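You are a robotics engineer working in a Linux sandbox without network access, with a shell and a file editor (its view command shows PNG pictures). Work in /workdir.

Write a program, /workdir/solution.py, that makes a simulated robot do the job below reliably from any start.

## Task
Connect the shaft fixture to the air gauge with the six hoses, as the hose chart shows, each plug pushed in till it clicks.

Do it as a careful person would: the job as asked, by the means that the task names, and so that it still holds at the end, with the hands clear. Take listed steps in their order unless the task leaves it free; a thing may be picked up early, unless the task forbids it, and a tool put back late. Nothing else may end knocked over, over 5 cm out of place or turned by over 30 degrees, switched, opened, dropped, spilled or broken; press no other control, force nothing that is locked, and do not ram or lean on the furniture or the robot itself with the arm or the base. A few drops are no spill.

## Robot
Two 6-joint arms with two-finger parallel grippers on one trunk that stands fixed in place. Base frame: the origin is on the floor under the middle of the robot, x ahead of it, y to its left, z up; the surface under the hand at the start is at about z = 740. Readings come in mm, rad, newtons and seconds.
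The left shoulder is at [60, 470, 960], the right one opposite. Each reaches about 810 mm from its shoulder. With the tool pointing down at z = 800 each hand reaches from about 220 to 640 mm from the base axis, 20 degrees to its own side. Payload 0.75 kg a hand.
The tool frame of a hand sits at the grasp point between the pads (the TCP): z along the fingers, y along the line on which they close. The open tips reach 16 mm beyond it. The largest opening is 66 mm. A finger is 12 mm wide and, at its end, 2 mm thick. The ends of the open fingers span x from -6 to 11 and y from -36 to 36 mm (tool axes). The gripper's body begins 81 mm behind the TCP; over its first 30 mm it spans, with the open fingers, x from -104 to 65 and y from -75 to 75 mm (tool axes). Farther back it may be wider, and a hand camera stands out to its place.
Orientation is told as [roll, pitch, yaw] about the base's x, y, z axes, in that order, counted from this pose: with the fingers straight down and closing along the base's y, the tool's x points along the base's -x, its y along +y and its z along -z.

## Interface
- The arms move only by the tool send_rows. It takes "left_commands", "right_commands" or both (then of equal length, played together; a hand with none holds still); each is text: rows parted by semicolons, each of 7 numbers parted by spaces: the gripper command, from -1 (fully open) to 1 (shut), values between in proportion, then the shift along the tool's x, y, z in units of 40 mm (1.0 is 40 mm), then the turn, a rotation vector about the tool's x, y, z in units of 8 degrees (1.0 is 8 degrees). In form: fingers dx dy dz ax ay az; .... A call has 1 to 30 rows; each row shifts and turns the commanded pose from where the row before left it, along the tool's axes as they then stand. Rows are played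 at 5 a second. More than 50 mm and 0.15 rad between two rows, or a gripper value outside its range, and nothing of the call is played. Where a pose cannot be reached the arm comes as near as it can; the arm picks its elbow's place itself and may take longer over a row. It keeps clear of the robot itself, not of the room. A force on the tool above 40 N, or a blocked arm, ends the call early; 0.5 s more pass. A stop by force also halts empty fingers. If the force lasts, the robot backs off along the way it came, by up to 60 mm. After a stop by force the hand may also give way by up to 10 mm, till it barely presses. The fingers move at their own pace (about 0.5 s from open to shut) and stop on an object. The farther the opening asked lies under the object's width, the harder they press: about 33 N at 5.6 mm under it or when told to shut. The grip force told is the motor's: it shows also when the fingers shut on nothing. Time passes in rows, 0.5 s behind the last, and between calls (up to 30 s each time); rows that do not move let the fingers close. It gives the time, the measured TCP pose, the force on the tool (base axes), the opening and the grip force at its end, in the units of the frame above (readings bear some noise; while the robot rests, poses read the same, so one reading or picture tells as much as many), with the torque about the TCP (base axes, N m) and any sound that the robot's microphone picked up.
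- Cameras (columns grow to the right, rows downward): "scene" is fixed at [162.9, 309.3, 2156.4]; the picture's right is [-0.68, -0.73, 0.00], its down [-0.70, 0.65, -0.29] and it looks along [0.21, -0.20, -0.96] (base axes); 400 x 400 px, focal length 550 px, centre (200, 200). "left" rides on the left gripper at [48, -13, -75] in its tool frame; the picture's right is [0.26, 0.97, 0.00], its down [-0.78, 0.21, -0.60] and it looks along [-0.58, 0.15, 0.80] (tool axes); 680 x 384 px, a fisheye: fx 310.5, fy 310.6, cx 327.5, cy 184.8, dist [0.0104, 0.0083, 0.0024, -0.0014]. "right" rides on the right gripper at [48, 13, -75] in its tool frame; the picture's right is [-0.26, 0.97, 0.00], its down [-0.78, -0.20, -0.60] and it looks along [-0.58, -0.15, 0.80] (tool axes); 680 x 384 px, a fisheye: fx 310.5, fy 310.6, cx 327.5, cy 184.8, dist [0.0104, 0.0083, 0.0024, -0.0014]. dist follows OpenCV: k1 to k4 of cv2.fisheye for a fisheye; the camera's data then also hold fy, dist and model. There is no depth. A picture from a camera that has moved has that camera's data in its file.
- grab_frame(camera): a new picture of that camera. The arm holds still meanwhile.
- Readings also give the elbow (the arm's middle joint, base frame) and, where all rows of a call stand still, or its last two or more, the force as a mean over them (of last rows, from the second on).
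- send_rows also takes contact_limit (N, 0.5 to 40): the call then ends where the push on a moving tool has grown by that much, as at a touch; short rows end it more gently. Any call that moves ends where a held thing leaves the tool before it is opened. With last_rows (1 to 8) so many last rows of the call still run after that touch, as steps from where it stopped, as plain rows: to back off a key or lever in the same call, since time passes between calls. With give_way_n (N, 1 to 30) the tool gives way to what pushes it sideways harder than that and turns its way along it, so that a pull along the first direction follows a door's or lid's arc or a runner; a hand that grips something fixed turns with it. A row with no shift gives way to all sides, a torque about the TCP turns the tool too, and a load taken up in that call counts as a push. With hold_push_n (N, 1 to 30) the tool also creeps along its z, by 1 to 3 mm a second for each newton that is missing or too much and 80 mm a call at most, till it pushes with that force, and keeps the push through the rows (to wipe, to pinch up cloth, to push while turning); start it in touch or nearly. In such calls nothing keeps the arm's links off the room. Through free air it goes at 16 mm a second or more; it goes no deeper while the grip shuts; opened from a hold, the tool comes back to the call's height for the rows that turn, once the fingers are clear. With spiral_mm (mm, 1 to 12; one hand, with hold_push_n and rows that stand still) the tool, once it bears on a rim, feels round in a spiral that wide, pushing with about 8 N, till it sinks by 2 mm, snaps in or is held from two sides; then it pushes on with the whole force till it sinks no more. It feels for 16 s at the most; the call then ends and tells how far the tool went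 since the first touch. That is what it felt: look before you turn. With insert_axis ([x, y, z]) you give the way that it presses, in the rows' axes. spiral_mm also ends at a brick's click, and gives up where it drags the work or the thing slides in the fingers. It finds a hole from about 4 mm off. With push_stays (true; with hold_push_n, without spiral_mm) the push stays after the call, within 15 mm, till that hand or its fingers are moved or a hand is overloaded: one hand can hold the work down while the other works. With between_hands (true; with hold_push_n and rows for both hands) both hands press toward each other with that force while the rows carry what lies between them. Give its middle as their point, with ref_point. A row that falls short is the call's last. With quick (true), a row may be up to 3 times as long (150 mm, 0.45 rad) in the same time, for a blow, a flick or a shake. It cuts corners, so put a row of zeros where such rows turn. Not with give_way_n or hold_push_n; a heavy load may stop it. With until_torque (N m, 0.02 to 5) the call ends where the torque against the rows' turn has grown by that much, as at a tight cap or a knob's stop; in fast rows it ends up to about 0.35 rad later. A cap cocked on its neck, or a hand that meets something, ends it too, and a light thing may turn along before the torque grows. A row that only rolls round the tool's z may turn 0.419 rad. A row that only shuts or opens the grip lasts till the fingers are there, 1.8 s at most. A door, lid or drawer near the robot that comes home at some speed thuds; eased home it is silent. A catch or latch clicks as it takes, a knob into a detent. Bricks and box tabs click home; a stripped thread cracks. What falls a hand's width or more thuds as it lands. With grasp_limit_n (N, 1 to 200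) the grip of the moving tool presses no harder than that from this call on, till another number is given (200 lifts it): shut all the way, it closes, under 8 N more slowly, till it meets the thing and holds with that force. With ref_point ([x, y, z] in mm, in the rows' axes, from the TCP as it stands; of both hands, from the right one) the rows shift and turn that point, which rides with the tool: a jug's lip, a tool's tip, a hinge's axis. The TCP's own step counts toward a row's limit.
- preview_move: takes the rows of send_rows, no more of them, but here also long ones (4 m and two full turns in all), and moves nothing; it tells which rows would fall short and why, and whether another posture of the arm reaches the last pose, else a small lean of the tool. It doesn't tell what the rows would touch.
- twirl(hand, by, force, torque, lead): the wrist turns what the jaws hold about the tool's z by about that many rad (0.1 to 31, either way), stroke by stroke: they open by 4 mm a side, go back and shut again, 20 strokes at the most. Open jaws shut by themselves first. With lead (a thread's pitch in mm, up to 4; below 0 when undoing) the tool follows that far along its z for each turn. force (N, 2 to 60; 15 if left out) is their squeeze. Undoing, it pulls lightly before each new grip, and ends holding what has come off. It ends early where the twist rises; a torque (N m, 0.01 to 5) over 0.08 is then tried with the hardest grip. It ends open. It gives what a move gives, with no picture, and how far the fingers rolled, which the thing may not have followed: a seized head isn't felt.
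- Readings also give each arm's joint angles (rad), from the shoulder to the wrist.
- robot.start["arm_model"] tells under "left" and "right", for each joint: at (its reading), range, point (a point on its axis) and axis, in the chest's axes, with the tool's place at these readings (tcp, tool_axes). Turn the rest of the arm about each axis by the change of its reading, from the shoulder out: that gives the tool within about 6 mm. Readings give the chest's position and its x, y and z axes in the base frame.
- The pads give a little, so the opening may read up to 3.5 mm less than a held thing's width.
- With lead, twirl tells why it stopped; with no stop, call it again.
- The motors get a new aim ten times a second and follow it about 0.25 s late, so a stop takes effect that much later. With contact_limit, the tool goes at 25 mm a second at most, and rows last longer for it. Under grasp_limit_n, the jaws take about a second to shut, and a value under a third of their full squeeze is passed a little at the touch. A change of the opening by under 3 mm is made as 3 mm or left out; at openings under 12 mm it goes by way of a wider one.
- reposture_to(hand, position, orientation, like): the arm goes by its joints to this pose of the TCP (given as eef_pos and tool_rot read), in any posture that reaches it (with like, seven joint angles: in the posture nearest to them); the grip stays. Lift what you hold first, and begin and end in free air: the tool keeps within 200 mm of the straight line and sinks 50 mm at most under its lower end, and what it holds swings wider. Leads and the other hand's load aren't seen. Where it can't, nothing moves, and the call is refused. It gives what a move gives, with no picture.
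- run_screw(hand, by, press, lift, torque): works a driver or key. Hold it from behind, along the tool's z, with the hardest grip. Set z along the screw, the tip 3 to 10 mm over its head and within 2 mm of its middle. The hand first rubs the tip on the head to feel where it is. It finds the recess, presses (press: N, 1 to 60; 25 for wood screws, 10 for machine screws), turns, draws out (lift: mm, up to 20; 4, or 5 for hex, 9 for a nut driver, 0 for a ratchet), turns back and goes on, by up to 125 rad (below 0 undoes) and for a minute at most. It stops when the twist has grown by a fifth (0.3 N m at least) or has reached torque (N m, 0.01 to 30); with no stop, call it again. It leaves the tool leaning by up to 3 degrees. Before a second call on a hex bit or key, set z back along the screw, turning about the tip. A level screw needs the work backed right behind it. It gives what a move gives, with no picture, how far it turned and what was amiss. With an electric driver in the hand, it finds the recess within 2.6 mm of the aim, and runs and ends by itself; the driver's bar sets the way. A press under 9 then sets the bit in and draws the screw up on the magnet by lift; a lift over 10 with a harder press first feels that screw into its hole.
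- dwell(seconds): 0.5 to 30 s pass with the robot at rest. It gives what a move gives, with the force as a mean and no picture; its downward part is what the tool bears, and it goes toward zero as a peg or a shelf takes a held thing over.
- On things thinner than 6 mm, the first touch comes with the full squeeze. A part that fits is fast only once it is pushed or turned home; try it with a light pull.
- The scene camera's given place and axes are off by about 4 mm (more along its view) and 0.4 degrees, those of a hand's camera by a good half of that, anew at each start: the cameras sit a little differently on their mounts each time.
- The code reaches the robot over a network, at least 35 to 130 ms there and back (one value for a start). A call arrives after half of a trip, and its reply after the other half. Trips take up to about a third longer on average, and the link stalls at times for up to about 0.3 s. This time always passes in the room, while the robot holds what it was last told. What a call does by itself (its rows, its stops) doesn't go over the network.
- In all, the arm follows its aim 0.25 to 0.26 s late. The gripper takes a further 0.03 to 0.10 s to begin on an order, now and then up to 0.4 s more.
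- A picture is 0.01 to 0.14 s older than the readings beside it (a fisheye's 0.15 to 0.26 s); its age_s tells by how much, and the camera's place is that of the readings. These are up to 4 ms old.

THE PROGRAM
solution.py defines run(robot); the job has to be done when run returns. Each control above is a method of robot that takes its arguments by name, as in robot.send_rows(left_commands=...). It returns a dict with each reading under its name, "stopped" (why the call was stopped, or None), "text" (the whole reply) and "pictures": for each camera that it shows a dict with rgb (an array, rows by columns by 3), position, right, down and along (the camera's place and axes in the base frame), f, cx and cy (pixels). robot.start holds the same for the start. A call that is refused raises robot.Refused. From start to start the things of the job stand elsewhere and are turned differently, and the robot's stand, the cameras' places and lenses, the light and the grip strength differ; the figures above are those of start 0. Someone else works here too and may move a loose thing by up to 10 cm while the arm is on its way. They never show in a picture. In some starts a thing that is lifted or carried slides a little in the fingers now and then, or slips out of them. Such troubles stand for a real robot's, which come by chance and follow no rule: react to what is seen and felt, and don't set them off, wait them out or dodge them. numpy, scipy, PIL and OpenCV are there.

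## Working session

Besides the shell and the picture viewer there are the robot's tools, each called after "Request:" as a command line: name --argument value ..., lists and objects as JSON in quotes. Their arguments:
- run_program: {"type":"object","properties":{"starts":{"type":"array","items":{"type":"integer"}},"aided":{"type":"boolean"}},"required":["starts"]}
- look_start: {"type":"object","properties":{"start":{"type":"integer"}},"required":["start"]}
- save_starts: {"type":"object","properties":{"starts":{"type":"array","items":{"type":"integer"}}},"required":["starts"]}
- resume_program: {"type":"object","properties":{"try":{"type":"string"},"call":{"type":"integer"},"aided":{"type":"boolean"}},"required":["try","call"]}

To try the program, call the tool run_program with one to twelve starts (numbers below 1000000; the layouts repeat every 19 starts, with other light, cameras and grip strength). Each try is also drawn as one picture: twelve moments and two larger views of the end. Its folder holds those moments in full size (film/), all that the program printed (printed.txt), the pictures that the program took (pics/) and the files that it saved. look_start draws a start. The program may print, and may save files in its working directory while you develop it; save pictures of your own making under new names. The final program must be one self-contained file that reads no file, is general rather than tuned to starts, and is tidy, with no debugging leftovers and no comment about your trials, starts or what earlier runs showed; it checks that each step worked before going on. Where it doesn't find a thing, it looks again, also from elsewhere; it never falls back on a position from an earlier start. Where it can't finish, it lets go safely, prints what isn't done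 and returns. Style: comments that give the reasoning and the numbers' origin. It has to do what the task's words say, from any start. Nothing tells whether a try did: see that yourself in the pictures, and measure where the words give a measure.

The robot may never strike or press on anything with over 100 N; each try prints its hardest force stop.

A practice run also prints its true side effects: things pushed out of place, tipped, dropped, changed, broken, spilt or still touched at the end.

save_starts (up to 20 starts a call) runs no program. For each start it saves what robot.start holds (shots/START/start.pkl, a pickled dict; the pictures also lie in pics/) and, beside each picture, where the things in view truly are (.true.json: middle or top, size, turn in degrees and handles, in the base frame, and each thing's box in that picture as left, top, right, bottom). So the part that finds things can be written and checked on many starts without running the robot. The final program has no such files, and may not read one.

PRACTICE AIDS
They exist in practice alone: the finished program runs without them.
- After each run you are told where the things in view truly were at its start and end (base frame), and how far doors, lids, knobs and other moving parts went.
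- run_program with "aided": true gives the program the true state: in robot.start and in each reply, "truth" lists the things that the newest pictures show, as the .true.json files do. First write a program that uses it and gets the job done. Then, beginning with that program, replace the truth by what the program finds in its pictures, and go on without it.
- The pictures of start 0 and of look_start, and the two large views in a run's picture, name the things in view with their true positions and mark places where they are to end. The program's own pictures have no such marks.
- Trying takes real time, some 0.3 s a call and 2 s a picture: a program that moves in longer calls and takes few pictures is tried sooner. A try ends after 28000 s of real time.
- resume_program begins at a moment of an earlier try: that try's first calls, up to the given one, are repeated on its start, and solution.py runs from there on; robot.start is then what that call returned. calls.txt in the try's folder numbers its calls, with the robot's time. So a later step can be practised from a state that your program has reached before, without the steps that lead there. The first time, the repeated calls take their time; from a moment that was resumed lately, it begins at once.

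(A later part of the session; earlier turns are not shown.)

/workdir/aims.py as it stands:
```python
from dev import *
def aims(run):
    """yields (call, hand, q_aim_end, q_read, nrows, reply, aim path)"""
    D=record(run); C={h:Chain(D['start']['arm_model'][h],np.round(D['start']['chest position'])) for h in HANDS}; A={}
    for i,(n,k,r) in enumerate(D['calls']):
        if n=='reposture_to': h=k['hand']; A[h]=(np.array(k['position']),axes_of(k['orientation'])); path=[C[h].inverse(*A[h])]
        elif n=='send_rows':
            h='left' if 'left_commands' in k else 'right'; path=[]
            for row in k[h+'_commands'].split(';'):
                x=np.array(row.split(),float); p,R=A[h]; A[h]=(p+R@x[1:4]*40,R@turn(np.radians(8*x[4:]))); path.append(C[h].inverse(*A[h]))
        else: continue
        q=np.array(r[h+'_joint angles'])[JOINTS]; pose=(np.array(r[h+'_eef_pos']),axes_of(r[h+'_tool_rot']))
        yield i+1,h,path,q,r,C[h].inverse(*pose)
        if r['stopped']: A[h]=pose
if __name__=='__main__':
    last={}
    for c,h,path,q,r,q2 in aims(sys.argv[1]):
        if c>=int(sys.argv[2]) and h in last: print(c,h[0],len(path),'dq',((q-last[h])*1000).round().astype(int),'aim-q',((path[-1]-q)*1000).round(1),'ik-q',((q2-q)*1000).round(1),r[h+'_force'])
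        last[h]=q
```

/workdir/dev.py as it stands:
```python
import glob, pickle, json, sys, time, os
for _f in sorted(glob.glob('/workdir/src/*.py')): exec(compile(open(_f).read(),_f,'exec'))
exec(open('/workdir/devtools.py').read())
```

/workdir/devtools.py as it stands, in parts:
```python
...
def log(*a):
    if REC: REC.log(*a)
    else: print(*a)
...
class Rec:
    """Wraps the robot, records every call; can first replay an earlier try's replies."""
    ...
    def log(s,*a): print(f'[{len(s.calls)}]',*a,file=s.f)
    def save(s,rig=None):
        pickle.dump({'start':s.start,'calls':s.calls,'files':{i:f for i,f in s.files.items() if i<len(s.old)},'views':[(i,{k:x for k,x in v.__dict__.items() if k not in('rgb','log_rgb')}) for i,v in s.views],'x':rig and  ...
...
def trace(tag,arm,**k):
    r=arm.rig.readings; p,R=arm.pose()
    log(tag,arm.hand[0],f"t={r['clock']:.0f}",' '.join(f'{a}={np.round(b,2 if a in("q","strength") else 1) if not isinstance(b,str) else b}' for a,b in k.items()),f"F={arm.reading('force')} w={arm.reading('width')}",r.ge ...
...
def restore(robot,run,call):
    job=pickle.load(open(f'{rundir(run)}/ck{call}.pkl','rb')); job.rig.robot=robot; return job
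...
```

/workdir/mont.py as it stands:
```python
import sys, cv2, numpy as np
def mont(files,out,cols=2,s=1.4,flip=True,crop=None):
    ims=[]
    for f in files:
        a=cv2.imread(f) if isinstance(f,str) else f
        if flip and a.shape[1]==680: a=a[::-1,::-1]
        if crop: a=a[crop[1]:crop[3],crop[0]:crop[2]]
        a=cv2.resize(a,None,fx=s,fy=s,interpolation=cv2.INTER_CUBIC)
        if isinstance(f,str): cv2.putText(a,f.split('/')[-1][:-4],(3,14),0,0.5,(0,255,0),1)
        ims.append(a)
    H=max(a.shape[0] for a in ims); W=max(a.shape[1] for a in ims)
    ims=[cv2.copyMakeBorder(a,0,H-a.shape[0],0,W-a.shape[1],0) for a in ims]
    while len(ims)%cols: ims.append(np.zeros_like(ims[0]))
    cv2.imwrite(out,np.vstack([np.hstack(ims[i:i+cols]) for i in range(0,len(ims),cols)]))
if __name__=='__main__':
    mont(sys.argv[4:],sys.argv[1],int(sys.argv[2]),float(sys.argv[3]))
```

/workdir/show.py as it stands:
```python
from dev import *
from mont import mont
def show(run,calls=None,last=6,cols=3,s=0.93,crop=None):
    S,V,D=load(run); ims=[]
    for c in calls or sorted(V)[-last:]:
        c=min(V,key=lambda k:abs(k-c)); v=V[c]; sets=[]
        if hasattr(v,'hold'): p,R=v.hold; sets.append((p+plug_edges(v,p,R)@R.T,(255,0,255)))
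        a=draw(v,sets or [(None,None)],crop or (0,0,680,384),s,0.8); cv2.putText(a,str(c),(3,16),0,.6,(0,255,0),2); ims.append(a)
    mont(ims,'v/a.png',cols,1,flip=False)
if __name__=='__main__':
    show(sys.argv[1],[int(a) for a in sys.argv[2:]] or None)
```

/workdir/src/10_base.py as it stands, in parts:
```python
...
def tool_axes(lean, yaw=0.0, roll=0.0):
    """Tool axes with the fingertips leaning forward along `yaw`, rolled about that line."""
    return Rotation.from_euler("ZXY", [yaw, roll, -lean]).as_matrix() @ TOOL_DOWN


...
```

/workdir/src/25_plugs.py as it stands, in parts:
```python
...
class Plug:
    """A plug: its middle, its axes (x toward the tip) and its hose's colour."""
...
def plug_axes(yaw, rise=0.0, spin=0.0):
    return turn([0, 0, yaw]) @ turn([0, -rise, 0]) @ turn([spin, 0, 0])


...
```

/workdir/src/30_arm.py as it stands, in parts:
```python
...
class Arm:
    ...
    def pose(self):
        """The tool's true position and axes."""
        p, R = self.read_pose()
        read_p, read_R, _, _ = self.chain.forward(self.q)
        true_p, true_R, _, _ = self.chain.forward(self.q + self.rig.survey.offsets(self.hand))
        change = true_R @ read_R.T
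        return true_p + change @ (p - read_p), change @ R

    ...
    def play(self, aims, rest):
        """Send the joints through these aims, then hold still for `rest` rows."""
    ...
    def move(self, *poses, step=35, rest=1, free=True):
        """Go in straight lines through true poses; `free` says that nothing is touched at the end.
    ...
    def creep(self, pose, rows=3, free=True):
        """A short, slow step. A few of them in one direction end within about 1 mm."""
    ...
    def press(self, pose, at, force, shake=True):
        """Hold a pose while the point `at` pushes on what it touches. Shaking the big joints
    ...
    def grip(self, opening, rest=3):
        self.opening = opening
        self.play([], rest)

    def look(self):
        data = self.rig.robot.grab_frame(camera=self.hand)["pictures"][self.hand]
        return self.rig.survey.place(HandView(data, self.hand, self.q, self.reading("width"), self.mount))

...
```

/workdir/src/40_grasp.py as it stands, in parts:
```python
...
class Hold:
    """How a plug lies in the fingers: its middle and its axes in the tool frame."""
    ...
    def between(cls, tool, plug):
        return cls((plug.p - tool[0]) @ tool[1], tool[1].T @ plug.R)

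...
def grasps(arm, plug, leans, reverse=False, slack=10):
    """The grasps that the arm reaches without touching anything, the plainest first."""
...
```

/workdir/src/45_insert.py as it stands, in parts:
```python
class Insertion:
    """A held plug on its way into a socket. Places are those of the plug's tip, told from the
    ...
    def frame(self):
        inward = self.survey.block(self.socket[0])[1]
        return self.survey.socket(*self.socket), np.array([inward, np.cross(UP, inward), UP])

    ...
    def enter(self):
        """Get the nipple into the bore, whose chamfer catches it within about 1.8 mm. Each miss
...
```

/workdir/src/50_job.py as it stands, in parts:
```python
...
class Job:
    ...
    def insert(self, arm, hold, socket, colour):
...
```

View /workdir/v/a.png

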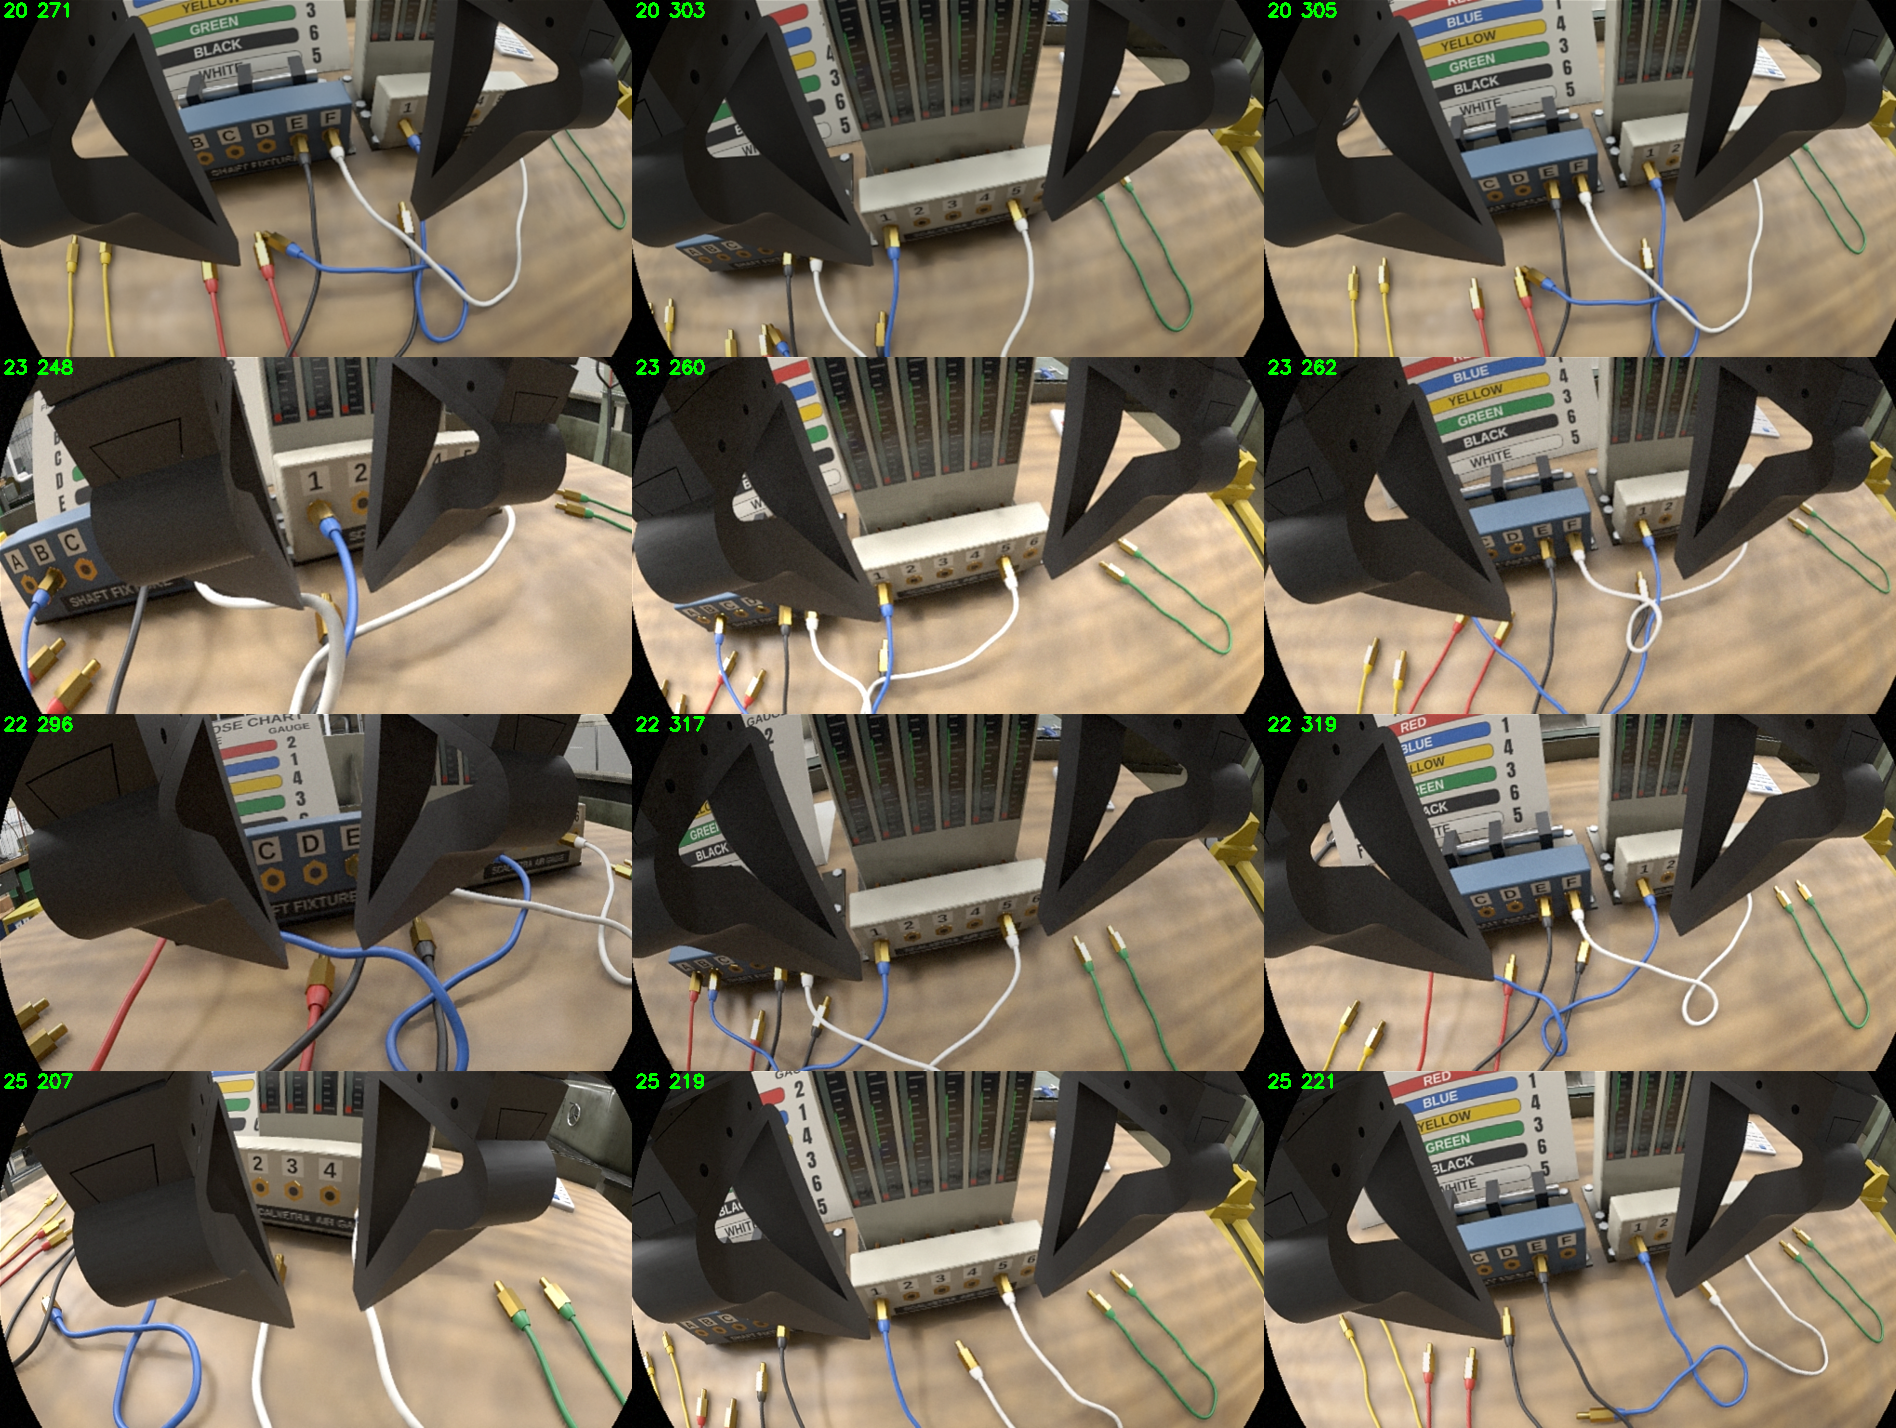

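```bash
cd /workdir && python - <<'EOF'
import re,glob,numpy as np
for d in sorted(glob.glob('runs/019*')):
    print(d); line=''
    for l in open(d+'/out.txt'):
        if '=====' in l:
            if '|' in line: print(line)
            line=l.split('=====')[1].strip()
        m=re.search(r'push . t=\d+ F=(\d+) side=(\S+) lift=(\S+) tip=\[(.*?)\] F=\[(.*?)\] w=(\S+) ?(.*)',l)
        if m and int(m[1])>=9:
            t=np.array(m[4].split(),float); line+=f" |{m[1]}:{t[0]:.1f},{t[2]:+.0f}"+('f' if float(m[6])<13.5 else '')+('*' if m[7].strip() else '')
    if '|' in line: print(line)
EOF
grep -h "poked" runs/019*/out.txt | awk -F'tip=' '{print $2}' | cut -d']' -f1 | tr '\n' ' ' | cut -c1-1500; grep -h inspect runs/019*/out.txt | grep -o "seen=[0-9]" | sort | uniq -c
```

```text
runs/019_start20
blue 1 |9:8.6,+1 |13:9.4,+2 |17:9.8,+2 |20:10.8,+2 |23:14.5,+2f |26:16.9,+3f*
black E |9:7.5,+1 |13:8.9,+2 |17:10.0,+2 |20:10.8,+1 |23:11.0,+1 |26:12.1,+2 |29:16.5,+2*
white 5 |9:8.1,+2 |13:9.4,+1f |17:10.3,+1f |20:10.6,+2f |23:11.8,+1f |26:14.9,+2f*
white F |9:8.0,+1 |13:8.5,+2 |17:8.8,+2 |20:10.2,+1 |23:11.3,+1 |26:11.5,+1 |29:13.0,+1 |32:17.1,+2*
red A |9:7.7,+1 |13:8.6,+2 |17:9.1,+2 |20:9.8,+1 |23:10.8,+1 |26:13.9,+1*
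green 3 |9:7.9,+1 |13:9.1,+2 |17:10.0,+2 |20:10.9,+1 |23:11.3,+1 |26:14.7,+1*
green D |9:8.1,+1 |13:9.2,+1 |17:10.0,+1 |20:10.4,+0 |23:11.2,+1 |26:12.0,+1 |29:12.4,+1 |32:15.6,+1*
yellow C |9:7.6,+1 |13:8.3,+1 |17:8.8,+1 |20:9.5,+1 |23:10.3,+1 |26:12.5,+1 |29:14.5,+1*
runs/019_start22
blue 1 |9:7.7,+1f |13:8.5,+1f |17:9.2,+1f |20:9.5,+1f |23:10.0,+1f |26:11.7,+1f |29:14.0,+1f*
blue B |9:8.2,+2f |13:10.1,+0f |17:10.7,+0f |20:10.9,+0f |23:13.4,+0f*
black E |9:8.2,+1 |13:10.9,-1 |17:11.8,-1 |20:14.0,+1 |23:16.4,+1*
white 5 |9:6.7,+1 |13:8.0,+2 |17:9.0,+2 |20:9.4,+2 |23:10.5,+2 |26:12.5,+2 |29:15.7,+3*
white F |9:7.7,+1 |13:8.6,+0 |17:10.0,+1 |20:10.2,+1 |23:11.4,+1 |26:13.0,+2 |29:22.3,+4*
red A |9:7.6,+0 |13:9.3,+0 |17:9.9,+1 |20:10.1,+1 |23:11.5,+1 |26:18.2,+3 |29:21.6,+4*
green 3 |9:5.0,-1 |13:8.5,+1 |17:9.4,+1 |20:10.2,+1 |23:10.9,+1 |26:14.8,+1 |29:19.2,+2*
green D |9:8.0,+1 |13:8.2,+1 |17:8.9,+1 |20:11.1,+0 |23:12.4,+1 |26:14.0,+1*
yellow C |9:8.0,+2 |13:9.0,+2 |17:10.4,+1 |20:10.7,+1 |23:11.1,+1 |26:12.3,+2 |29:15.2,+3 |32:21.8,+4*
runs/019_start23
blue 1 |9:8.3,+2 |13:9.9,+1 |17:10.6,+1 |20:11.5,+0 |23:11.9,+1 |26:14.9,+1 |29:17.3,+1*
blue B |9:7.1,-1 |13:9.2,+1 |17:10.3,+1 |20:14.3,+0f |23:15.3,+1f |26:17.8,+0f*
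black E |9:5.3,-0 |13:6.7,+0 |17:8.3,+1 |20:9.1,+2 |23:9.8,+2 |26:12.1,+1 |29:19.2,+2f*
white 5 |9:7.0,+1 |13:8.5,+2 |17:9.3,+2 |20:9.7,+2 |23:10.9,+2 |26:14.1,+2*
white F |9:7.7,+1 |13:9.2,+1 |17:10.6,-0 |20:12.6,+1 |23:16.4,+2f*
red A |9:8.7,+1 |13:9.8,+1 |17:10.4,+0 |20:12.1,+0 |23:15.3,+1f |26:16.9,+1f*
red 2 |9:8.7,+2 |13:9.4,+2 |17:10.3,+2 |20:10.8,+1 |23:12.4,+1 |26:15.9,+1*
green 3 |9:6.0,-0 |13:8.7,+2 |17:9.8,+1 |20:10.9,+1 |23:11.5,+1 |26:12.6,+1 |29:14.5,+2 |32:19.3,+4
green D |9:9.7,+1 |13:11.7,+0 |17:13.2,-1 |20:13.3,-0 |23:15.1,-0 |26:18.5,+1*
yellow C |9:8.4,+2 |13:10.7,+0 |17:10.9,+0 |20:13.3,+0 |23:16.1,+0*
runs/019_start25
blue 1 |9:5.2,-1 |13:7.9,-0 |17:10.0,+1 |20:10.3,+1 |23:10.9,+2 |26:13.4,+2 |29:17.7,+2*
black E |9:7.4,+1 |13:8.8,+2 |17:9.1,+2 |20:10.1,+2 |23:10.2,+2 |26:10.9,+1 |29:11.4,+1 |32:15.3,+2*
white 5 |9:6.0,-0 |13:8.5,+1 |17:9.1,+2 |20:9.3,+2 |23:10.5,+1 |26:11.9,+2 |29:16.5,+2*
white F |9:7.0,+0 |13:8.7,+2 |17:10.0,+1 |20:13.1,+2*
red A |9:6.2,-0 |13:8.5,+1 |17:9.6,+1 |20:9.9,+1 |23:10.3,+1 |26:11.3,+1 |29:13.6,+1 |32:17.2,+2*
red 2 |9:8.2,+1 |13:10.2,+1f |17:10.9,+2f |20:11.6,+1f |23:11.9,+1f |26:15.6,+1f*
green 3 |9:6.8,-0 |13:9.3,+1 |17:9.6,+1 |20:10.3,+1 |23:10.7,+1 |26:13.2,+1 |29:16.3,+2*
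green D |9:6.8,+1f |13:9.7,+1f |17:10.5,+1f |20:10.7,+1f |23:11.1,+1f |26:11.2,+1f |29:11.4,+1f
yellow C |9:8.3,+2 |13:9.8,+0 |17:11.1,+1 |20:15.0,+1f*
[ 1.7 -0.1 -0.6 [ 1.7  0.3 -0.8 [ 1.7  0.4 -1.4 [ 3.2 -0.2 -1.1 [ 0.  -0.4 -4.9 [ 1.5  0.3 -1.8 [ 2.   0.5 -0.8 [ 3.6  0.2 -0.2 [ 4.  -0.4 -0.5 [ 3.4  0.3 -0.9 [ 3.5 -0.2 -0.6 [ 3.1  1.  -0.7 [ 2.2 -0.3 -0.7 [ 3.1  0.4 -0.5 [ 3.2  0.5 -0.8 [-0.5 -1.1 -4.8 [ 3.2  0.7 -0.2 [ 2.7  0.8 -0.5 [ 3.8  0.3 -0.  [ 2.3  0.4 -0.2 [ 3.6  0.3 -0.6 [ 2.5  0.6 -0.6 [ 4.  -0.1  0.1 [-0.8  7.  -1.3 [ 2.8  1.1 -1.3 [ 1.5  1.3 -2.9 [ 1.   0.6 -2.6 [ 0.5  1.2 -3.8 [ 0.6  2.2 -3.4 [ 2.2  0.2 -0.7 [ 3.8 -0.2 -0.4 [ 1.5  0.8 -1.5 [-1.2  2.9 -2.4 [ 1.7  0.9 -3.6 [-0.1  1.9 -1.6 [ 3.   0.1 -1.5 [ 3.7 -0.1  0.1 [ 2.1  0.3 -0.6 [ 3.1  0.1 -0.1 [ 1.4 -0.2 -1.  [ 1.8 -0.6 -0.7 [ 1.3  2.7 -2.4 [ 2.5  0.3 -0.5 [ 3.8 -0.3 -0.1 [ 4.  -0.1 -1.4 [ 3.6 -0.5  0.9 [ 2.1 -1.3 -0.2 [ 1.9  0.1 -0.7 [ 3.5  0.3 -0.4 [ 2.5  0.1 -1.7 [ 2.9  0.1 -0.1 [ 2.  -0.4 -0.7 [ 4.2 -0.4 -0.4 [ 4.1  0.3 -0.4 [ 3.1 -1.7 -1.4 [ 2.3 -1.5  0.2 [ 1.6 -0.5 -0.3 
     25 seen=0
     22 seen=1
      6 seen=2
      4 seen=3
```

```bash
cd /workdir && cat > solution.py <<'EOF'
import sys; sys.path.insert(0,'/workdir')
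from dev import *
def held(x,z,lean=25):
    plug=Plug(np.zeros(3),np.eye(3),'',1); R=tool_axes(np.radians(lean))
    return Hold.between((np.array([x,0,0])-R@[2.6,0,z],R),plug)
def regrip(way,depth,x,z):
    arm=way.arm; arm.grip(24); way.hold=held(x,z); way.offset=np.zeros(2)
    arm.creep(way.pose(depth-4)); arm.creep(way.pose(depth)); arm.grip(0,4); trace('regrip',arm,tip=way.tip())
BASE=Arm.SHAKE.copy()
def run(robot):
    robot=Rec(robot); job=restore(robot,'014_start22',70); rig=job.rig; S=rig.survey; arm=job.arms[1]; socket=('gauge',0)
    arm.band[:3]=np.array([7,13,9])/1000; arm.sag[:3]=np.array([0,-23,-5])/1000
    way=Insertion(arm,arm.hold,socket)
    try:
        arm.move(way.pose(-26),rest=3); way.enter(); way.press(10); way.press(0,shake=False); depth=way.tip()[0]
        for name,x,z,amp,lift0 in (('deep',-4.5,3,1,0),('shallow',-4.5,10,1,0),('deep big',-4.5,3,1.5,0),('shallow big',-4.5,10,1.5,0),('boot',-19,5,1,0),('deep none',-4.5,3,0.3,0),('shallow low',-4.5,10,1,-2.5),('deeper',-4.5,-6,1,0),('deep',-4.5,3,1,0),('boot',-18,5,1,0)):
            log('=====',name); regrip(way,depth,x,z); Arm.SHAKE=BASE*[1,amp,amp,1,1,1]
            c=rig.clicks; lift=lift0
            for F in (8,12,14,16,18,20,22,24,26,28,30,32):
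                way.press(F,lift); t=way.tip(); lift=np.clip(lift-0.3*t[2],-5,4)
                if rig.clicks>c or t[0]>19: break
            way.press(0,shake=False); Arm.SHAKE=BASE
            regrip(way,14,-4.5,3); c=rig.clicks
            for F in (-6,-9,-12,-15,-18,-21,-24,-27):
                arm.press(way.pose(way.tip()[0]),way.frame()[0],F*way.frame()[1][0],False); trace('pull',arm,F=F,tip=way.tip())
                if way.tip()[0]<10: break
            if way.tip()[0]<5:
                arm.move(way.pose(-26),rest=3,free=False); way.enter()
            way.press(10); way.press(0,shake=False); depth=min(way.tip()[0],9)
    except Exception: log(traceback.format_exc())
    finally: robot.save(rig)
EOF
cat > pushes.py <<'EOF'
import re,glob,sys,numpy as np
for d in sorted(glob.glob(f'/workdir/runs/{sys.argv[1]}*')):
    print(d[-11:]); line=''
    for l in open(d+'/out.txt'):
        if '=====' in l:
            if '|' in line: print(line)
            line=l.split('=====')[1].strip()
        m=re.search(r'push . t=\d+ F=(\d+) side=(\S+) lift=(\S+) tip=\[(.*?)\] F=\[(.*?)\] w=(\S+) ?(.*)',l)
        if m and int(m[1])>=int(sys.argv[2]):
            t=np.array(m[4].split(),float); line+=f" |{m[1]}:{t[0]:.1f},{t[2]:+.0f}"+('f' if float(m[6])<13.5 else '')+('*' if m[7].strip() else '')
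        if ' regrip ' in l: line+=' R'+re.search(r'w=(\S+)',l)[1]
        if l[0]!='[': print(l.rstrip()[:150])
    if '|' in line: print(line)
EOF
```

```text
(no output)
```

Request:
resume_program --try "014_start22" --call 70

```text
start 22: the program ran to its end; ended at 234 s after 80 calls; force stops 0; side effects: ag blue hose a is still touched; picture: runs/020_start22/film.png
truly, at the start (base frame, mm): red air hose middle [309.0, 53.0, 743.0]; red hose plug middle [436.0, 86.0, 747.0], turned -169.0 degrees; red hose plug middle [439.0, 30.0, 747.0], turned 178.0 degrees; blue air hose middle [317.0, -95.0, 746.0]; blue hose plug middle [435.0, -146.0, 747.0], turned -98.0 degrees; blue hose plug middle [411.0, -194.0, 747.0], turned -139.0 degrees; yellow air hose middle [320.0, 311.0, 743.0]; yellow hose plug middle [443.0, 264.0, 747.0], turned 148.0 degrees; yellow hose plug middle [413.0, 217.0, 747.0], turned 146.0 degrees; green air hose middle [352.0, -399.0, 743.0]; green hose plug middle [481.0, -370.0, 747.0], turned -171.0 degrees; green hose plug middle [481.0, -426.0, 747.0], turned 174.0 degrees; black air hose middle [329.0, -53.0, 744.0]; black hose plug middle [453.0, -7.0, 747.0], turned 110.0 degrees; black hose plug middle [461.0, -62.0, 747.0], turned 102.0 degrees; white air hose middle [288.0, -267.0, 743.0]
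truly, at the end (base frame, mm): red air hose middle [309.0, 53.0, 743.0]; red hose plug middle [436.0, 86.0, 747.0], turned -169.0 degrees; red hose plug middle [439.0, 30.0, 747.0], turned 178.0 degrees; blue air hose middle [352.0, -110.0, 756.0]; blue hose plug middle [484.0, -143.0, 784.0], turned -92.0 degrees; blue hose plug middle [423.0, -217.0, 747.0], turned -129.0 degrees; yellow air hose middle [320.0, 311.0, 743.0]; yellow hose plug middle [443.0, 264.0, 747.0], turned 148.0 degrees; yellow hose plug middle [413.0, 217.0, 747.0], turned 146.0 degrees; green air hose middle [352.0, -399.0, 743.0]; green hose plug middle [481.0, -370.0, 747.0], turned -171.0 degrees; green hose plug middle [481.0, -426.0, 747.0], turned 174.0 degrees; black air hose middle [329.0, -52.0, 745.0]; black hose plug middle [453.0, -7.0, 747.0], turned 111.0 degrees; black hose plug middle [461.0, -62.0, 747.0], turned 103.0 degrees; white air hose middle [288.0, -267.0, 743.0]
```

```bash
cd /workdir && python pushes.py 020 12; grep pull runs/020*/out.txt | cut -c1-110 | head -20
```

```text
020_start22
  File "solution.py", line 28, in run
    arm.move(way.pose(-26),rest=3,free=False); way.enter()
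                                               ~~~~~~~~~^^
  File "/workdir/src/45_insert.py", line 64, in enter
    raise Setback(f"the plug does not enter socket {label(self.socket)}")
dev.Setback: the plug does not enter socket 1

deep R13.3 |12:9.3,-2f |14:9.4,-2f |16:9.7,-2f |18:10.1,-2f |20:11.0,-2f |22:11.7,-2f |24:13.2,-1f |26:13.7,-1f |28:15.1,-1f |30:16.2,-1f |32:19.5,-1f R13.7
[32] pull r t=159 F=-6 tip=[14.4  0.7  0.3] F=[4.4, -1.0, -0.5] w=13.7 
[33] pull r t=160 F=-9 tip=[13.9  1.  -0.9] F=[10.2, 2.7, -0.2] w=13.1 
[34] pull r t=161 F=-12 tip=[13.6  1.2 -0.9] F=[12.5, -1.0, 0.8] w=13.1 
[35] pull r t=162 F=-15 tip=[-17.3  30.8  -6.6] F=[0.8, 1.0, 0.6] w=12.4 
```

```bash
cd /workdir && sed -n 1,32p runs/020*/out.txt | cut -c1-130; python aims.py 020 14 2>&1 | tail -3; grep -h -A12 "lined" runs/019_start25/out.txt | sed -n 1,16p | cut -c1-130
```

```text
[2] hold r t=94 x=[-0.   0.  -0.1] angles=[-0.1 -0.7  0.3] strength=0.67 F=[5.6, 5.3, -4.0] w=14.6 
[2] inspect r t=94 seen=1 tip=[-26.1  -1.2  -3. ] F=[5.6, 5.3, -4.0] w=14.6 
[5] lined r t=98 tip=[-4.4 -1.1  0.3] off=[0. 0.] F=[-6.6, -5.3, 0.9] w=14.6 
[6] poked r t=100 tip=[ 3.6  0.7 -0.6] F=[-9.7, -7.2, 3.0] w=14.6 
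[7] push r t=103 F=4 side=0.0 lift=0.0 tip=[ 4.1  0.4 -0.4] F=[-1.2, 2.5, -3.4] w=14.6 
[8] push r t=106 F=7 side=0.0 lift=0.0 tip=[6.5 0.3 0.4] F=[-2.1, 5.0, -1.6] w=14.6 
[9] push r t=108 F=10 side=0.0 lift=0.0 tip=[8.  0.3 1.7] F=[-8.6, 1.8, -0.2] w=14.6 
[10] push r t=110 F=0 side=0.0 lift=0.0 tip=[7.9 0.6 1.6] F=[-0.9, -0.8, 0.7] w=14.6 
[10] ===== deep
[14] regrip r t=116 tip=[ 8.1  0.5 -1.2] F=[-4.7, -2.7, 1.9] w=13.3 
[15] push r t=119 F=8 side=0.0 lift=0 tip=[ 8.8 -0.1 -2.5] F=[-4.4, 2.5, -2.6] w=13.0 
[16] push r t=122 F=12 side=0.0 lift=0.8 tip=[ 9.3 -0.2 -1.9] F=[-7.5, 4.4, -3.5] w=13.0 
[17] push r t=125 F=14 side=0.0 lift=1.3 tip=[ 9.4 -0.2 -1.6] F=[-16.8, -1.0, -3.8] w=13.0 
[18] push r t=128 F=16 side=0.0 lift=1.8 tip=[ 9.7 -0.2 -1.8] F=[-18.1, -1.0, -8.8] w=13.0 
[19] push r t=130 F=18 side=0.0 lift=2.3 tip=[10.1 -0.  -1.8] F=[-17.5, 1.2, -3.7] w=13.0 
[20] push r t=134 F=20 side=0.0 lift=2.9 tip=[11.  -0.1 -1.6] F=[-14.3, 5.6, -13.5] w=13.0 
[21] push r t=136 F=22 side=0.0 lift=3.4 tip=[11.7 -0.2 -1.6] F=[-23.8, 0.5, -5.8] w=13.0 
[22] push r t=139 F=24 side=0.6 lift=3.9 tip=[13.2 -0.  -1.4] F=[-10.7, 10.4, -8.3] w=13.0 
[23] push r t=142 F=26 side=2.0 lift=4.0 tip=[13.7 -0.1 -1.2] F=[-21.6, 1.5, -8.1] w=13.0 
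[24] push r t=145 F=28 side=3.4 lift=4.0 tip=[15.1  0.  -1. ] F=[-29.2, -3.7, -11.4] w=13.1 
[25] push r t=148 F=30 side=4.8 lift=4.0 tip=[16.2 -0.1 -1. ] F=[-24.1, 0.5, -12.6] w=13.1 
[26] push r t=151 F=32 side=6.1 lift=4.0 tip=[19.5 -0.  -0.7] F=[-26.4, -2.1, -10.3] w=13.1 
[27] push r t=152 F=0 side=0.0 lift=0.0 tip=[19.3  0.1 -0.9] F=[-0.3, -1.2, -0.9] w=12.8 
[31] regrip r t=158 tip=[14.7  0.3  0.6] F=[-3.4, -1.0, 1.0] w=13.7 
[32] pull r t=159 F=-6 tip=[14.4  0.7  0.3] F=[4.4, -1.0, -0.5] w=13.7 
[33] pull r t=160 F=-9 tip=[13.9  1.  -0.9] F=[10.2, 2.7, -0.2] w=13.1 
[34] pull r t=161 F=-12 tip=[13.6  1.2 -0.9] F=[12.5, -1.0, 0.8] w=13.1 
[35] pull r t=162 F=-15 tip=[-17.3  30.8  -6.6] F=[0.8, 1.0, 0.6] w=12.4 
[37] hold r t=163 x=[-3.8  0.5 -3.1] angles=[ 0.   1.8 31. ] strength=0.59 F=[5.6, 6.7, -3.5] w=12.4 
[37] inspect r t=163 seen=0 tip=[-30.7  -0.3  -1.2] F=[5.6, 6.7, -3.5] w=12.4 
[40] lined r t=168 tip=[-2.7  0.2 -0.4] off=[0. 0.] F=[-6.8, -5.0, 0.9] w=12.4 
[41] poked r t=169 tip=[ 1.7  2.5 -2.8] F=[-11.0, -7.1, 2.8] w=12.6 
    x=np.array(row.split(),float); p,R=A[h]; A[h]=(p+R@x[1:4]*40,R@turn(np.radians(8*x[4:]))); path.append(C[h].inverse(*A[h]))
                                       ~^^^
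KeyError: 'right'
[75] lined r t=99 tip=[-3.6  0.  -1.2] off=[0. 0.] F=[-6.2, -5.6, 1.3] w=14.4 
[76] poked r t=101 tip=[ 1.9  0.1 -0.7] F=[-9.6, -5.8, 6.1] w=14.4 
[77] push r t=104 F=4 side=0.0 lift=0.0 tip=[ 4.2 -0.1 -1.3] F=[-2.1, 1.7, -0.2] w=14.4 
[78] push r t=107 F=7 side=0.0 lift=0.0 tip=[ 4.6 -0.3 -1.1] F=[-6.4, 0.5, -2.4] w=14.4 
[79] push r t=110 F=9 side=0.0 lift=0.0 tip=[ 5.2 -0.7 -1. ] F=[-5.4, 2.7, -1.7] w=14.4 
[80] push r t=113 F=13 side=0.0 lift=0.3 tip=[ 7.9 -0.7 -0. ] F=[-12.5, -0.9, -1.5] w=14.4 
[81] push r t=116 F=17 side=0.0 lift=0.3 tip=[10.  -0.5  1.3] F=[-16.5, -1.2, -0.3] w=14.4 
[82] push r t=119 F=20 side=0.0 lift=-0.1 tip=[10.3 -0.5  1.4] F=[-22.3, -1.5, 0.1] w=14.4 
[83] push r t=122 F=23 side=0.0 lift=-0.5 tip=[10.9 -1.1  1.5] F=[-26.7, -2.0, 0.0] w=14.4 
[84] push r t=124 F=26 side=2.0 lift=-0.9 tip=[13.4 -0.8  2. ] F=[-22.8, 0.6, -3.5] w=14.4 
[85] push r t=128 F=29 side=4.1 lift=-1.5 tip=[17.7 -1.   2.5] F=[-29.3, -4.7, -3.8] w=14.4 snap
[86] push r t=129 F=0 side=0.0 lift=0.0 tip=[17.7 -0.6  2.5] F=[-4.0, -4.1, 2.3] w=14.4 
[89] done r t=132 socket=1 F=[6.4, 6.8, -3.2] w=24.6 
--
[159] lined r t=244 tip=[-2.8 -1.6  0. ] off=[0. 0.] F=[-8.3, -9.1, 1.6] w=14.4 
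[162] lined r t=248 tip=[-1.9  0.5  0.4] off=[0. 0.] F=[-8.2, -9.3, 1.4] w=14.4 
```

```bash
cd /workdir && python - <<'EOF'
s=open('solution.py').read()
a=s.index("        for name,x,z,amp,lift0"); b=s.index("    except Exception")
s=s[:a]+'''        log('===== boot'); regrip(way,depth,-24,8); arm.play([],2); arm.look()
        c=rig.clicks; lift=0
        for F in (8,12,15,18,21,24,27,30,33):
            way.press(F,lift); t=way.tip()
            if rig.clicks>c or t[0]>30: break
        arm.look(); way.press(0,shake=False)
        for x in (-24,-31):
            log('===== seated boot'); regrip(way,14,x,8); arm.play([],2); arm.look()
            for F in (8,16,22,26,30,33,36):
                way.press(F,0); t=way.tip()
                if t[0]>28: break
            arm.look(); way.press(0,shake=False)
'''+s[b:]
open('solution.py','w').write(s)
EOF
```

```text
(no output)
```

Request:
resume_program --try "014_start22" --call 70

```text
start 22: the program ran to its end; ended at 199 s after 58 calls; force stops 1, the hardest at 40 N; side effects: ag blue hose a is still touched; ag blue hose is still touched; picture: runs/021_start22/film.png
truly, at the start (base frame, mm): red air hose middle [309.0, 53.0, 743.0]; red hose plug middle [436.0, 86.0, 747.0], turned -169.0 degrees; red hose plug middle [439.0, 30.0, 747.0], turned 178.0 degrees; blue air hose middle [317.0, -95.0, 746.0]; blue hose plug middle [435.0, -146.0, 747.0], turned -98.0 degrees; blue hose plug middle [411.0, -194.0, 747.0], turned -139.0 degrees; yellow air hose middle [320.0, 311.0, 743.0]; yellow hose plug middle [443.0, 264.0, 747.0], turned 148.0 degrees; yellow hose plug middle [413.0, 217.0, 747.0], turned 146.0 degrees; green air hose middle [352.0, -399.0, 743.0]; green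 hose plug middle [481.0, -370.0, 747.0], turned -171.0 degrees; green hose plug middle [481.0, -426.0, 747.0], turned 174.0 degrees; black air hose middle [329.0, -53.0, 744.0]; black hose plug middle [453.0, -7.0, 747.0], turned 110.0 degrees; black hose plug middle [461.0, -62.0, 747.0], turned 102.0 degrees; white air hose middle [288.0, -267.0, 743.0]
truly, at the end (base frame, mm): red air hose middle [309.0, 53.0, 743.0]; red hose plug middle [436.0, 86.0, 747.0], turned -169.0 degrees; red hose plug middle [439.0, 30.0, 747.0], turned 178.0 degrees; blue air hose middle [368.0, -117.0, 754.0]; blue hose plug middle [524.0, -143.0, 785.0], turned -91.0 degrees; blue hose plug middle [419.0, -212.0, 747.0], turned -118.0 degrees; yellow air hose middle [320.0, 311.0, 743.0]; yellow hose plug middle [443.0, 264.0, 747.0], turned 148.0 degrees; yellow hose plug middle [413.0, 217.0, 747.0], turned 146.0 degrees; green air hose middle [352.0, -399.0, 743.0]; green hose plug middle [481.0, -370.0, 747.0], turned -171.0 degrees; green hose plug middle [481.0, -426.0, 747.0], turned 174.0 degrees; black air hose middle [329.0, -53.0, 745.0]; black hose plug middle [453.0, -7.0, 747.0], turned 109.0 degrees; black hose plug middle [461.0, -62.0, 747.0], turned 95.0 degrees; white air hose middle [288.0, -267.0, 743.0]
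```

```bash
cd /workdir && cut -c1-130 runs/021*/out.txt | sed -n '8,$p'; python - <<'EOF'
from show import *
show('021',last=6,cols=6,s=2,crop=(240,60,160,200))
EOF
```

```text
[14] push r t=114 F=7 side=0.0 lift=0.0 tip=[5.2 0.3 1.5] F=[-3.3, 3.3, -3.6] w=14.6 
[15] push r t=117 F=10 side=0.0 lift=0.0 tip=[ 6.  -0.1  1.9] F=[-8.9, 0.3, -4.9] w=14.6 
[16] push r t=118 F=0 side=0.0 lift=0.0 tip=[6.  0.2 1.9] F=[2.4, 0.1, -3.9] w=14.6 
[16] ===== boot
[20] regrip r t=124 tip=[7.  1.8 2.3] F=[-2.5, -1.3, 0.5] w=10.4 
[23] push r t=128 F=8 side=0.0 lift=0 tip=[9.3 0.2 1.1] F=[-2.3, 5.1, -3.0] w=10.4 
[24] push r t=131 F=12 side=0.0 lift=0 tip=[10.7 -0.4  2.9] F=[-8.8, 2.3, 0.0] w=10.4 
[25] push r t=134 F=15 side=0.0 lift=0 tip=[12.1 -0.1  3.3] F=[-14.3, 0.5, 0.3] w=10.4 
[26] push r t=137 F=18 side=0.0 lift=0 tip=[12.9 -0.   3.3] F=[-16.8, 2.1, -0.9] w=10.4 
[27] push r t=140 F=21 side=0.0 lift=0 tip=[14.6 -0.5  2.9] F=[-21.4, -0.1, -0.9] w=10.4 
[28] push r t=143 F=24 side=0.6 lift=0 tip=[17.6 -0.   4.6] F=[-23.3, 0.6, -2.1] w=10.4 snap
[30] push r t=144 F=0 side=0.0 lift=0.0 tip=[17.6  0.3  4. ] F=[-0.6, -2.4, 0.3] w=10.4 
[30] ===== seated boot
[34] regrip r t=150 tip=[10.5  0.5 -0.9] F=[-6.7, -2.9, 1.3] w=8.5 
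[37] push r t=154 F=8 side=0.0 lift=0 tip=[10.  -0.1 -0.7] F=[-10.6, -2.4, -2.3] w=7.9 
[38] push r t=157 F=16 side=0.0 lift=0 tip=[ 9.9 -0.3 -1.3] F=[-15.8, 3.0, -0.5] w=7.9 
[39] push r t=160 F=22 side=0.0 lift=0 tip=[ 9.9 -0.7 -1.1] F=[-24.6, -1.4, -4.1] w=7.9 
[40] push r t=163 F=26 side=2.0 lift=0 tip=[10.2  0.  -1.3] F=[-21.1, 5.6, -0.8] w=7.9 
[41] push r t=166 F=30 side=4.7 lift=0 tip=[10.2  0.2 -1.2] F=[-28.0, -1.0, -4.3] w=7.9 
[42] push r t=168 F=33 side=6.8 lift=0 tip=[10.1  0.5 -0.8] F=[-29.7, -2.8, -4.6] w=7.9 
[43] push r t=172 F=36 side=8.9 lift=0 tip=[10.4  0.6 -0.4] F=[-32.4, -5.9, -4.1] w=7.9 
[45] push r t=173 F=0 side=0.0 lift=0.0 tip=[ 7.   0.8 -3.5] F=[2.8, 5.0, -0.3] w=3.1 
[45] ===== seated boot
[49] regrip r t=178 tip=[13.4  0.4 -1.2] F=[-6.6, -4.8, 1.5] w=3.1 
[52] push r t=182 F=8 side=0.0 lift=0 tip=[14.   0.2 -1.7] F=[-6.4, 2.1, -2.4] w=3.2 
[53] push r t=185 F=16 side=0.0 lift=0 tip=[14.1 -0.6 -1.4] F=[-18.8, -1.1, -2.3] w=3.2 
[54] push r t=188 F=22 side=0.0 lift=0 tip=[14.1 -0.5 -1.6] F=[-23.4, -0.7, 0.2] w=3.2 
[55] push r t=191 F=26 side=2.0 lift=0 tip=[14.2 -0.2 -1.7] F=[-24.5, 3.1, -2.0] w=3.2 
[56] push r t=194 F=30 side=4.7 lift=0 tip=[14.3  0.3 -1.7] F=[-28.9, -0.8, -2.2] w=3.2 
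[57] push r t=197 F=33 side=6.8 lift=0 tip=[14.2  0.7 -1.5] F=[-33.7, -8.4, -4.3] w=3.2 
[58] Traceback (most recent call last):
  File "solution.py", line 25, in run
    way.press(F,0); t=way.tip()
    ~~~~~~~~~^^^^^
  File "/workdir/src/45_insert.py", line 73, in press
    self.arm.press(self.pose(self.tip()[0] + np.sign(force)), mouth, [force, side, lift] @ axes, shake)
    ~~~~~~~~~~~~~~^^^^^^^^^^^^^^^^^^^^^^^^^^^^^^^^^^^^^^^^^^^^^^^^^^^^^^^^^^^^^^^^^^^^^^^^^^^^^^^^^^^^^
  File "/workdir/src/30_arm.py", line 149, in press
    self.play(aim + self.band * self.SHAKE if shake else [aim], 1)
    ~~~~~~~~~^^^^^^^^^^^^^^^^^^^^^^^^^^^^^^^^^^^^^^^^^^^^^^^^^^^^^
  File "/workdir/src/30_arm.py", line 103, in play
    raise Setback(reply["stopped"])
dev.Setback: stopped in row 6 (right hand): the force on the tool passed its limit at 40 N (the readings are from after the stop);
```

View /workdir/v/a.png

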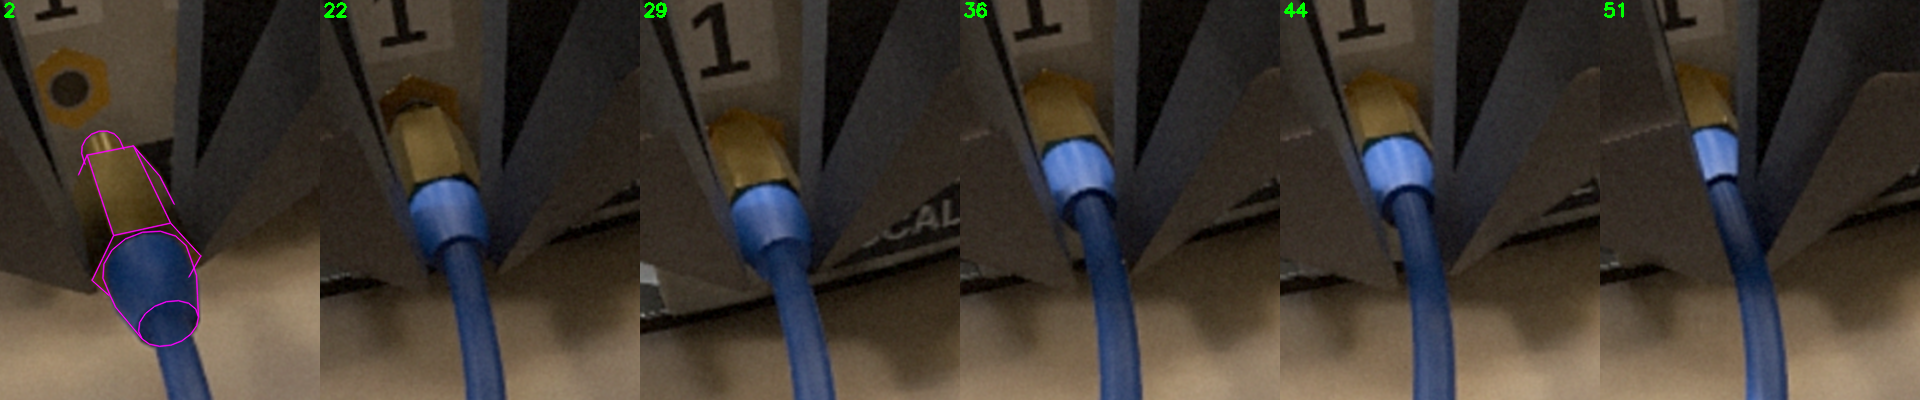

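```bash
cd /workdir && cat > t30.py <<'EOF'
import re,glob,sys,numpy as np
np.set_printoptions(precision=2,suppress=True)
R=[]
for d in sorted(glob.glob(f'/workdir/runs/{sys.argv[1]}*')):
    for l in open(d+'/out.txt'):
        if '=====' in l: sock=l.split()[-1]
        m=re.search(r'push (.) t=\d+ F=(\d+) side=(\S+) lift=(\S+) tip=\[(.*?)\] F=\[(.*?)\] w=(\S+) ?(.*)',l)
        if m: R.append((sock,m[1],int(m[2]),float(m[3]),float(m[4]),*np.array(m[5].split(),float),*np.array(m[6].split(','),float)))
for s in 'ABCDEF12356':
  for h in 'lr':
    A=np.array([r[2:] for r in R if r[0]==s and r[1]==h and r[2]>=17])
    if len(A): print(s,h,len(A),'F side lift',A[:,:3].mean(0),'tip',A[:,3:6].mean(0),'read',-A[:,6:].mean(0),'sd',A[:,6:].std(0))
for lo,hi in ((0,0),(4,7),(9,13),(17,20),(23,26),(29,34)):
    A=np.array([r[2:] for r in R if lo<=r[2]<=hi]); print(lo,len(A),A[:,:3].mean(0),A[:,3:6].mean(0),-A[:,6:].mean(0))
EOF
python t30.py 019
```

```text
A l 19 F side lift [22.84 -2.12 -0.94] tip [12.71  0.26  1.27] read [21.81 -1.46  1.87] sd [5.04 4.31 1.44]
B l 7 F side lift [20.86 -1.84 -0.23] tip [13.24  0.34  0.51] read [18.14  1.9   1.69] sd [5.69 6.08 1.54]
C l 16 F side lift [22.44 -4.34 -1.32] tip [12.72 -0.14  1.2 ] read [20.69 -1.89  1.61] sd [4.22 4.41 1.55]
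D l 9 F side lift [22.33 -5.7  -0.5 ] tip [12.78  0.38  0.39] read [20.84 -3.26  1.91] sd [5.61 6.21 2.17]
D r 10 F side lift [23.3   7.65 -0.96] tip [11.8  -0.48  0.73] read [22.07  5.59  1.75] sd [3.68 3.95 1.59]
E r 19 F side lift [23.    5.66 -0.93] tip [12.01 -0.29  1.31] read [22.75  4.9   2.36] sd [5.08 5.34 2.12]
F r 16 F side lift [22.44  3.84 -1.13] tip [12.59 -0.2   1.5 ] read [20.55  1.49  0.95] sd [4.79 4.42 1.93]
1 r 19 F side lift [22.68  1.05 -1.06] tip [12.36 -0.32  1.51] read [21.89 -0.15  1.48] sd [3.66 2.59 1.33]
2 r 8 F side lift [21.5   0.04 -1.57] tip [12.42 -0.3   1.31] read [22.94  0.19  0.25] sd [3.44 2.3  2.31]
3 r 20 F side lift [23.15  0.07 -1.39] tip [12.5  -0.24  1.37] read [22.21 -0.47  1.08] sd [4.04 1.99 1.61]
5 r 18 F side lift [22.33  0.   -1.48] tip [11.44 -0.16  1.77] read [20.51 -0.86  1.29] sd [3.56 1.82 1.68]
0 35 [0. 0. 0.] [16.5  -0.01  1.75] [ 4.55  1.12 -1.24]
4 80 [5.16 0.   0.  ] [ 4.24  0.08 -1.08] [ 4.58 -0.05  1.42]
9 72 [11.    0.   -0.11] [ 8.29 -0.08  0.89] [10.98 -0.77  1.27]
17 72 [18.5   0.15 -0.64] [10.51 -0.15  1.04] [19.33  0.72  0.77]
23 64 [24.41  0.39 -1.25] [12.9  -0.13  1.25] [22.84  0.08  1.72]
29 25 [29.72  2.29 -2.04] [16.34 -0.09  2.  ] [24.06  0.61  3.09]
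```

```bash
cd /workdir && python - <<'EOF'
from dev import *
job=restore(None,'019_start23',399); print(job.arms[1].chain.limits, job.arms[1].chain.links.sum())
for run,c in (('019_start23',399),('019_start25',356),('019_start20',393),('019_start22',383)):
    job=restore(None,run,c); print(run,[(P.colour,P.p.round().tolist(),round(np.degrees(P.yaw))) for P in job.loose if P.colour=='green'])
job=restore(None,'019_start23',399)
for arm in job.arms[1:]:
  for yaw in (0,-30,30,-60,60,100,-100,150):
    print('yaw',yaw)
    for x in (540,490,440,390,340):
        row=''
        for y in range(160,-561,-20):
            P=Plug(np.array([x,y,747.]),plug_axes(np.radians(yaw)),'',1)
            job.survey.filled={}
            g=next(grasps(arm,P,(25,28,22,32,19,16)),None); h=next(grasps(arm,P,(10,5,0,-8)),None) if g is None else None
            row+='#' if g else '+' if h else '.'
        print(x,row)
print('   ',''.join('|' if y%100==0 else ' ' for y in range(160,-561,-20)))
EOF
grep -h "above" runs/019_start2[35]/out.txt | grep -E "^\[(40[0-9]|36[0-9])\]" | cut -c1-140
```

```text
[[-3.05  3.05]
 [-1.82  1.22]
 [ 0.03  3.11]
 [-3.05  3.05]
 [-1.83  2.2 ]
 [-3.05  3.05]] 605.8132806998783
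019_start23 [('green', [530.0, -480.0, 747.0], 33)]
019_start25 [('green', [499.0, -462.0, 747.0], 20)]
019_start20 [('green', [551.0, -480.0, 747.0], 0)]
019_start22 [('green', [479.0, -430.0, 747.0], -1)]
yaw 0
540 ...........................##########
490 .......##############################
440 .....################################
390 ....#################################
340 ...############################++####
yaw -30
540 ...........................##########
490 ..........###########################
440 ........#############################
390 ......###############################
340 .....################################
yaw 30
540 ..........................###########
490 .....################################
440 ....#################################
390 ..###################################
340 .######################++############
yaw -60
540 ...........................+#########
490 ..........++#########################
440 ........++###########################
390 ......++#############################
340 ....+++##############################
yaw 60
540 ..........................###########
490 .....################################
440 ....#################################
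390 ..###################################
340 .####################################
yaw 100
540 ..........................###########
490 .........++++++++++++################
440 .....################################
390 ...##################################
340 .####################################
yaw -100
540 ..........................++++#######
490 ..........++++++++++++++++++++#######
440 ........+++++########################
390 ......+++++##########################
340 .....+++++###########################
yaw 150
540 ...........................##########
490 ..........++++++++++++++++###########
440 ........++++#+++++++++++#############
390 ......+##############################
340 .....################################
       |    |    |    |    |    |    |   
[408] above r t=716 err=[0.3 0.1 0.1] plug=[ 532.6 -481.2  746.8] yaw=-36.6 q=0.88 F=[-3.5, 0.1, 1.7] w=25.6 
[365] above r t=622 err=[ 1.  -0.3 -0.1] plug=[ 501.1 -462.9  747. ] yaw=-37.4 q=0.93 F=[-5.6, -1.1, 3.0] w=25.0 
```

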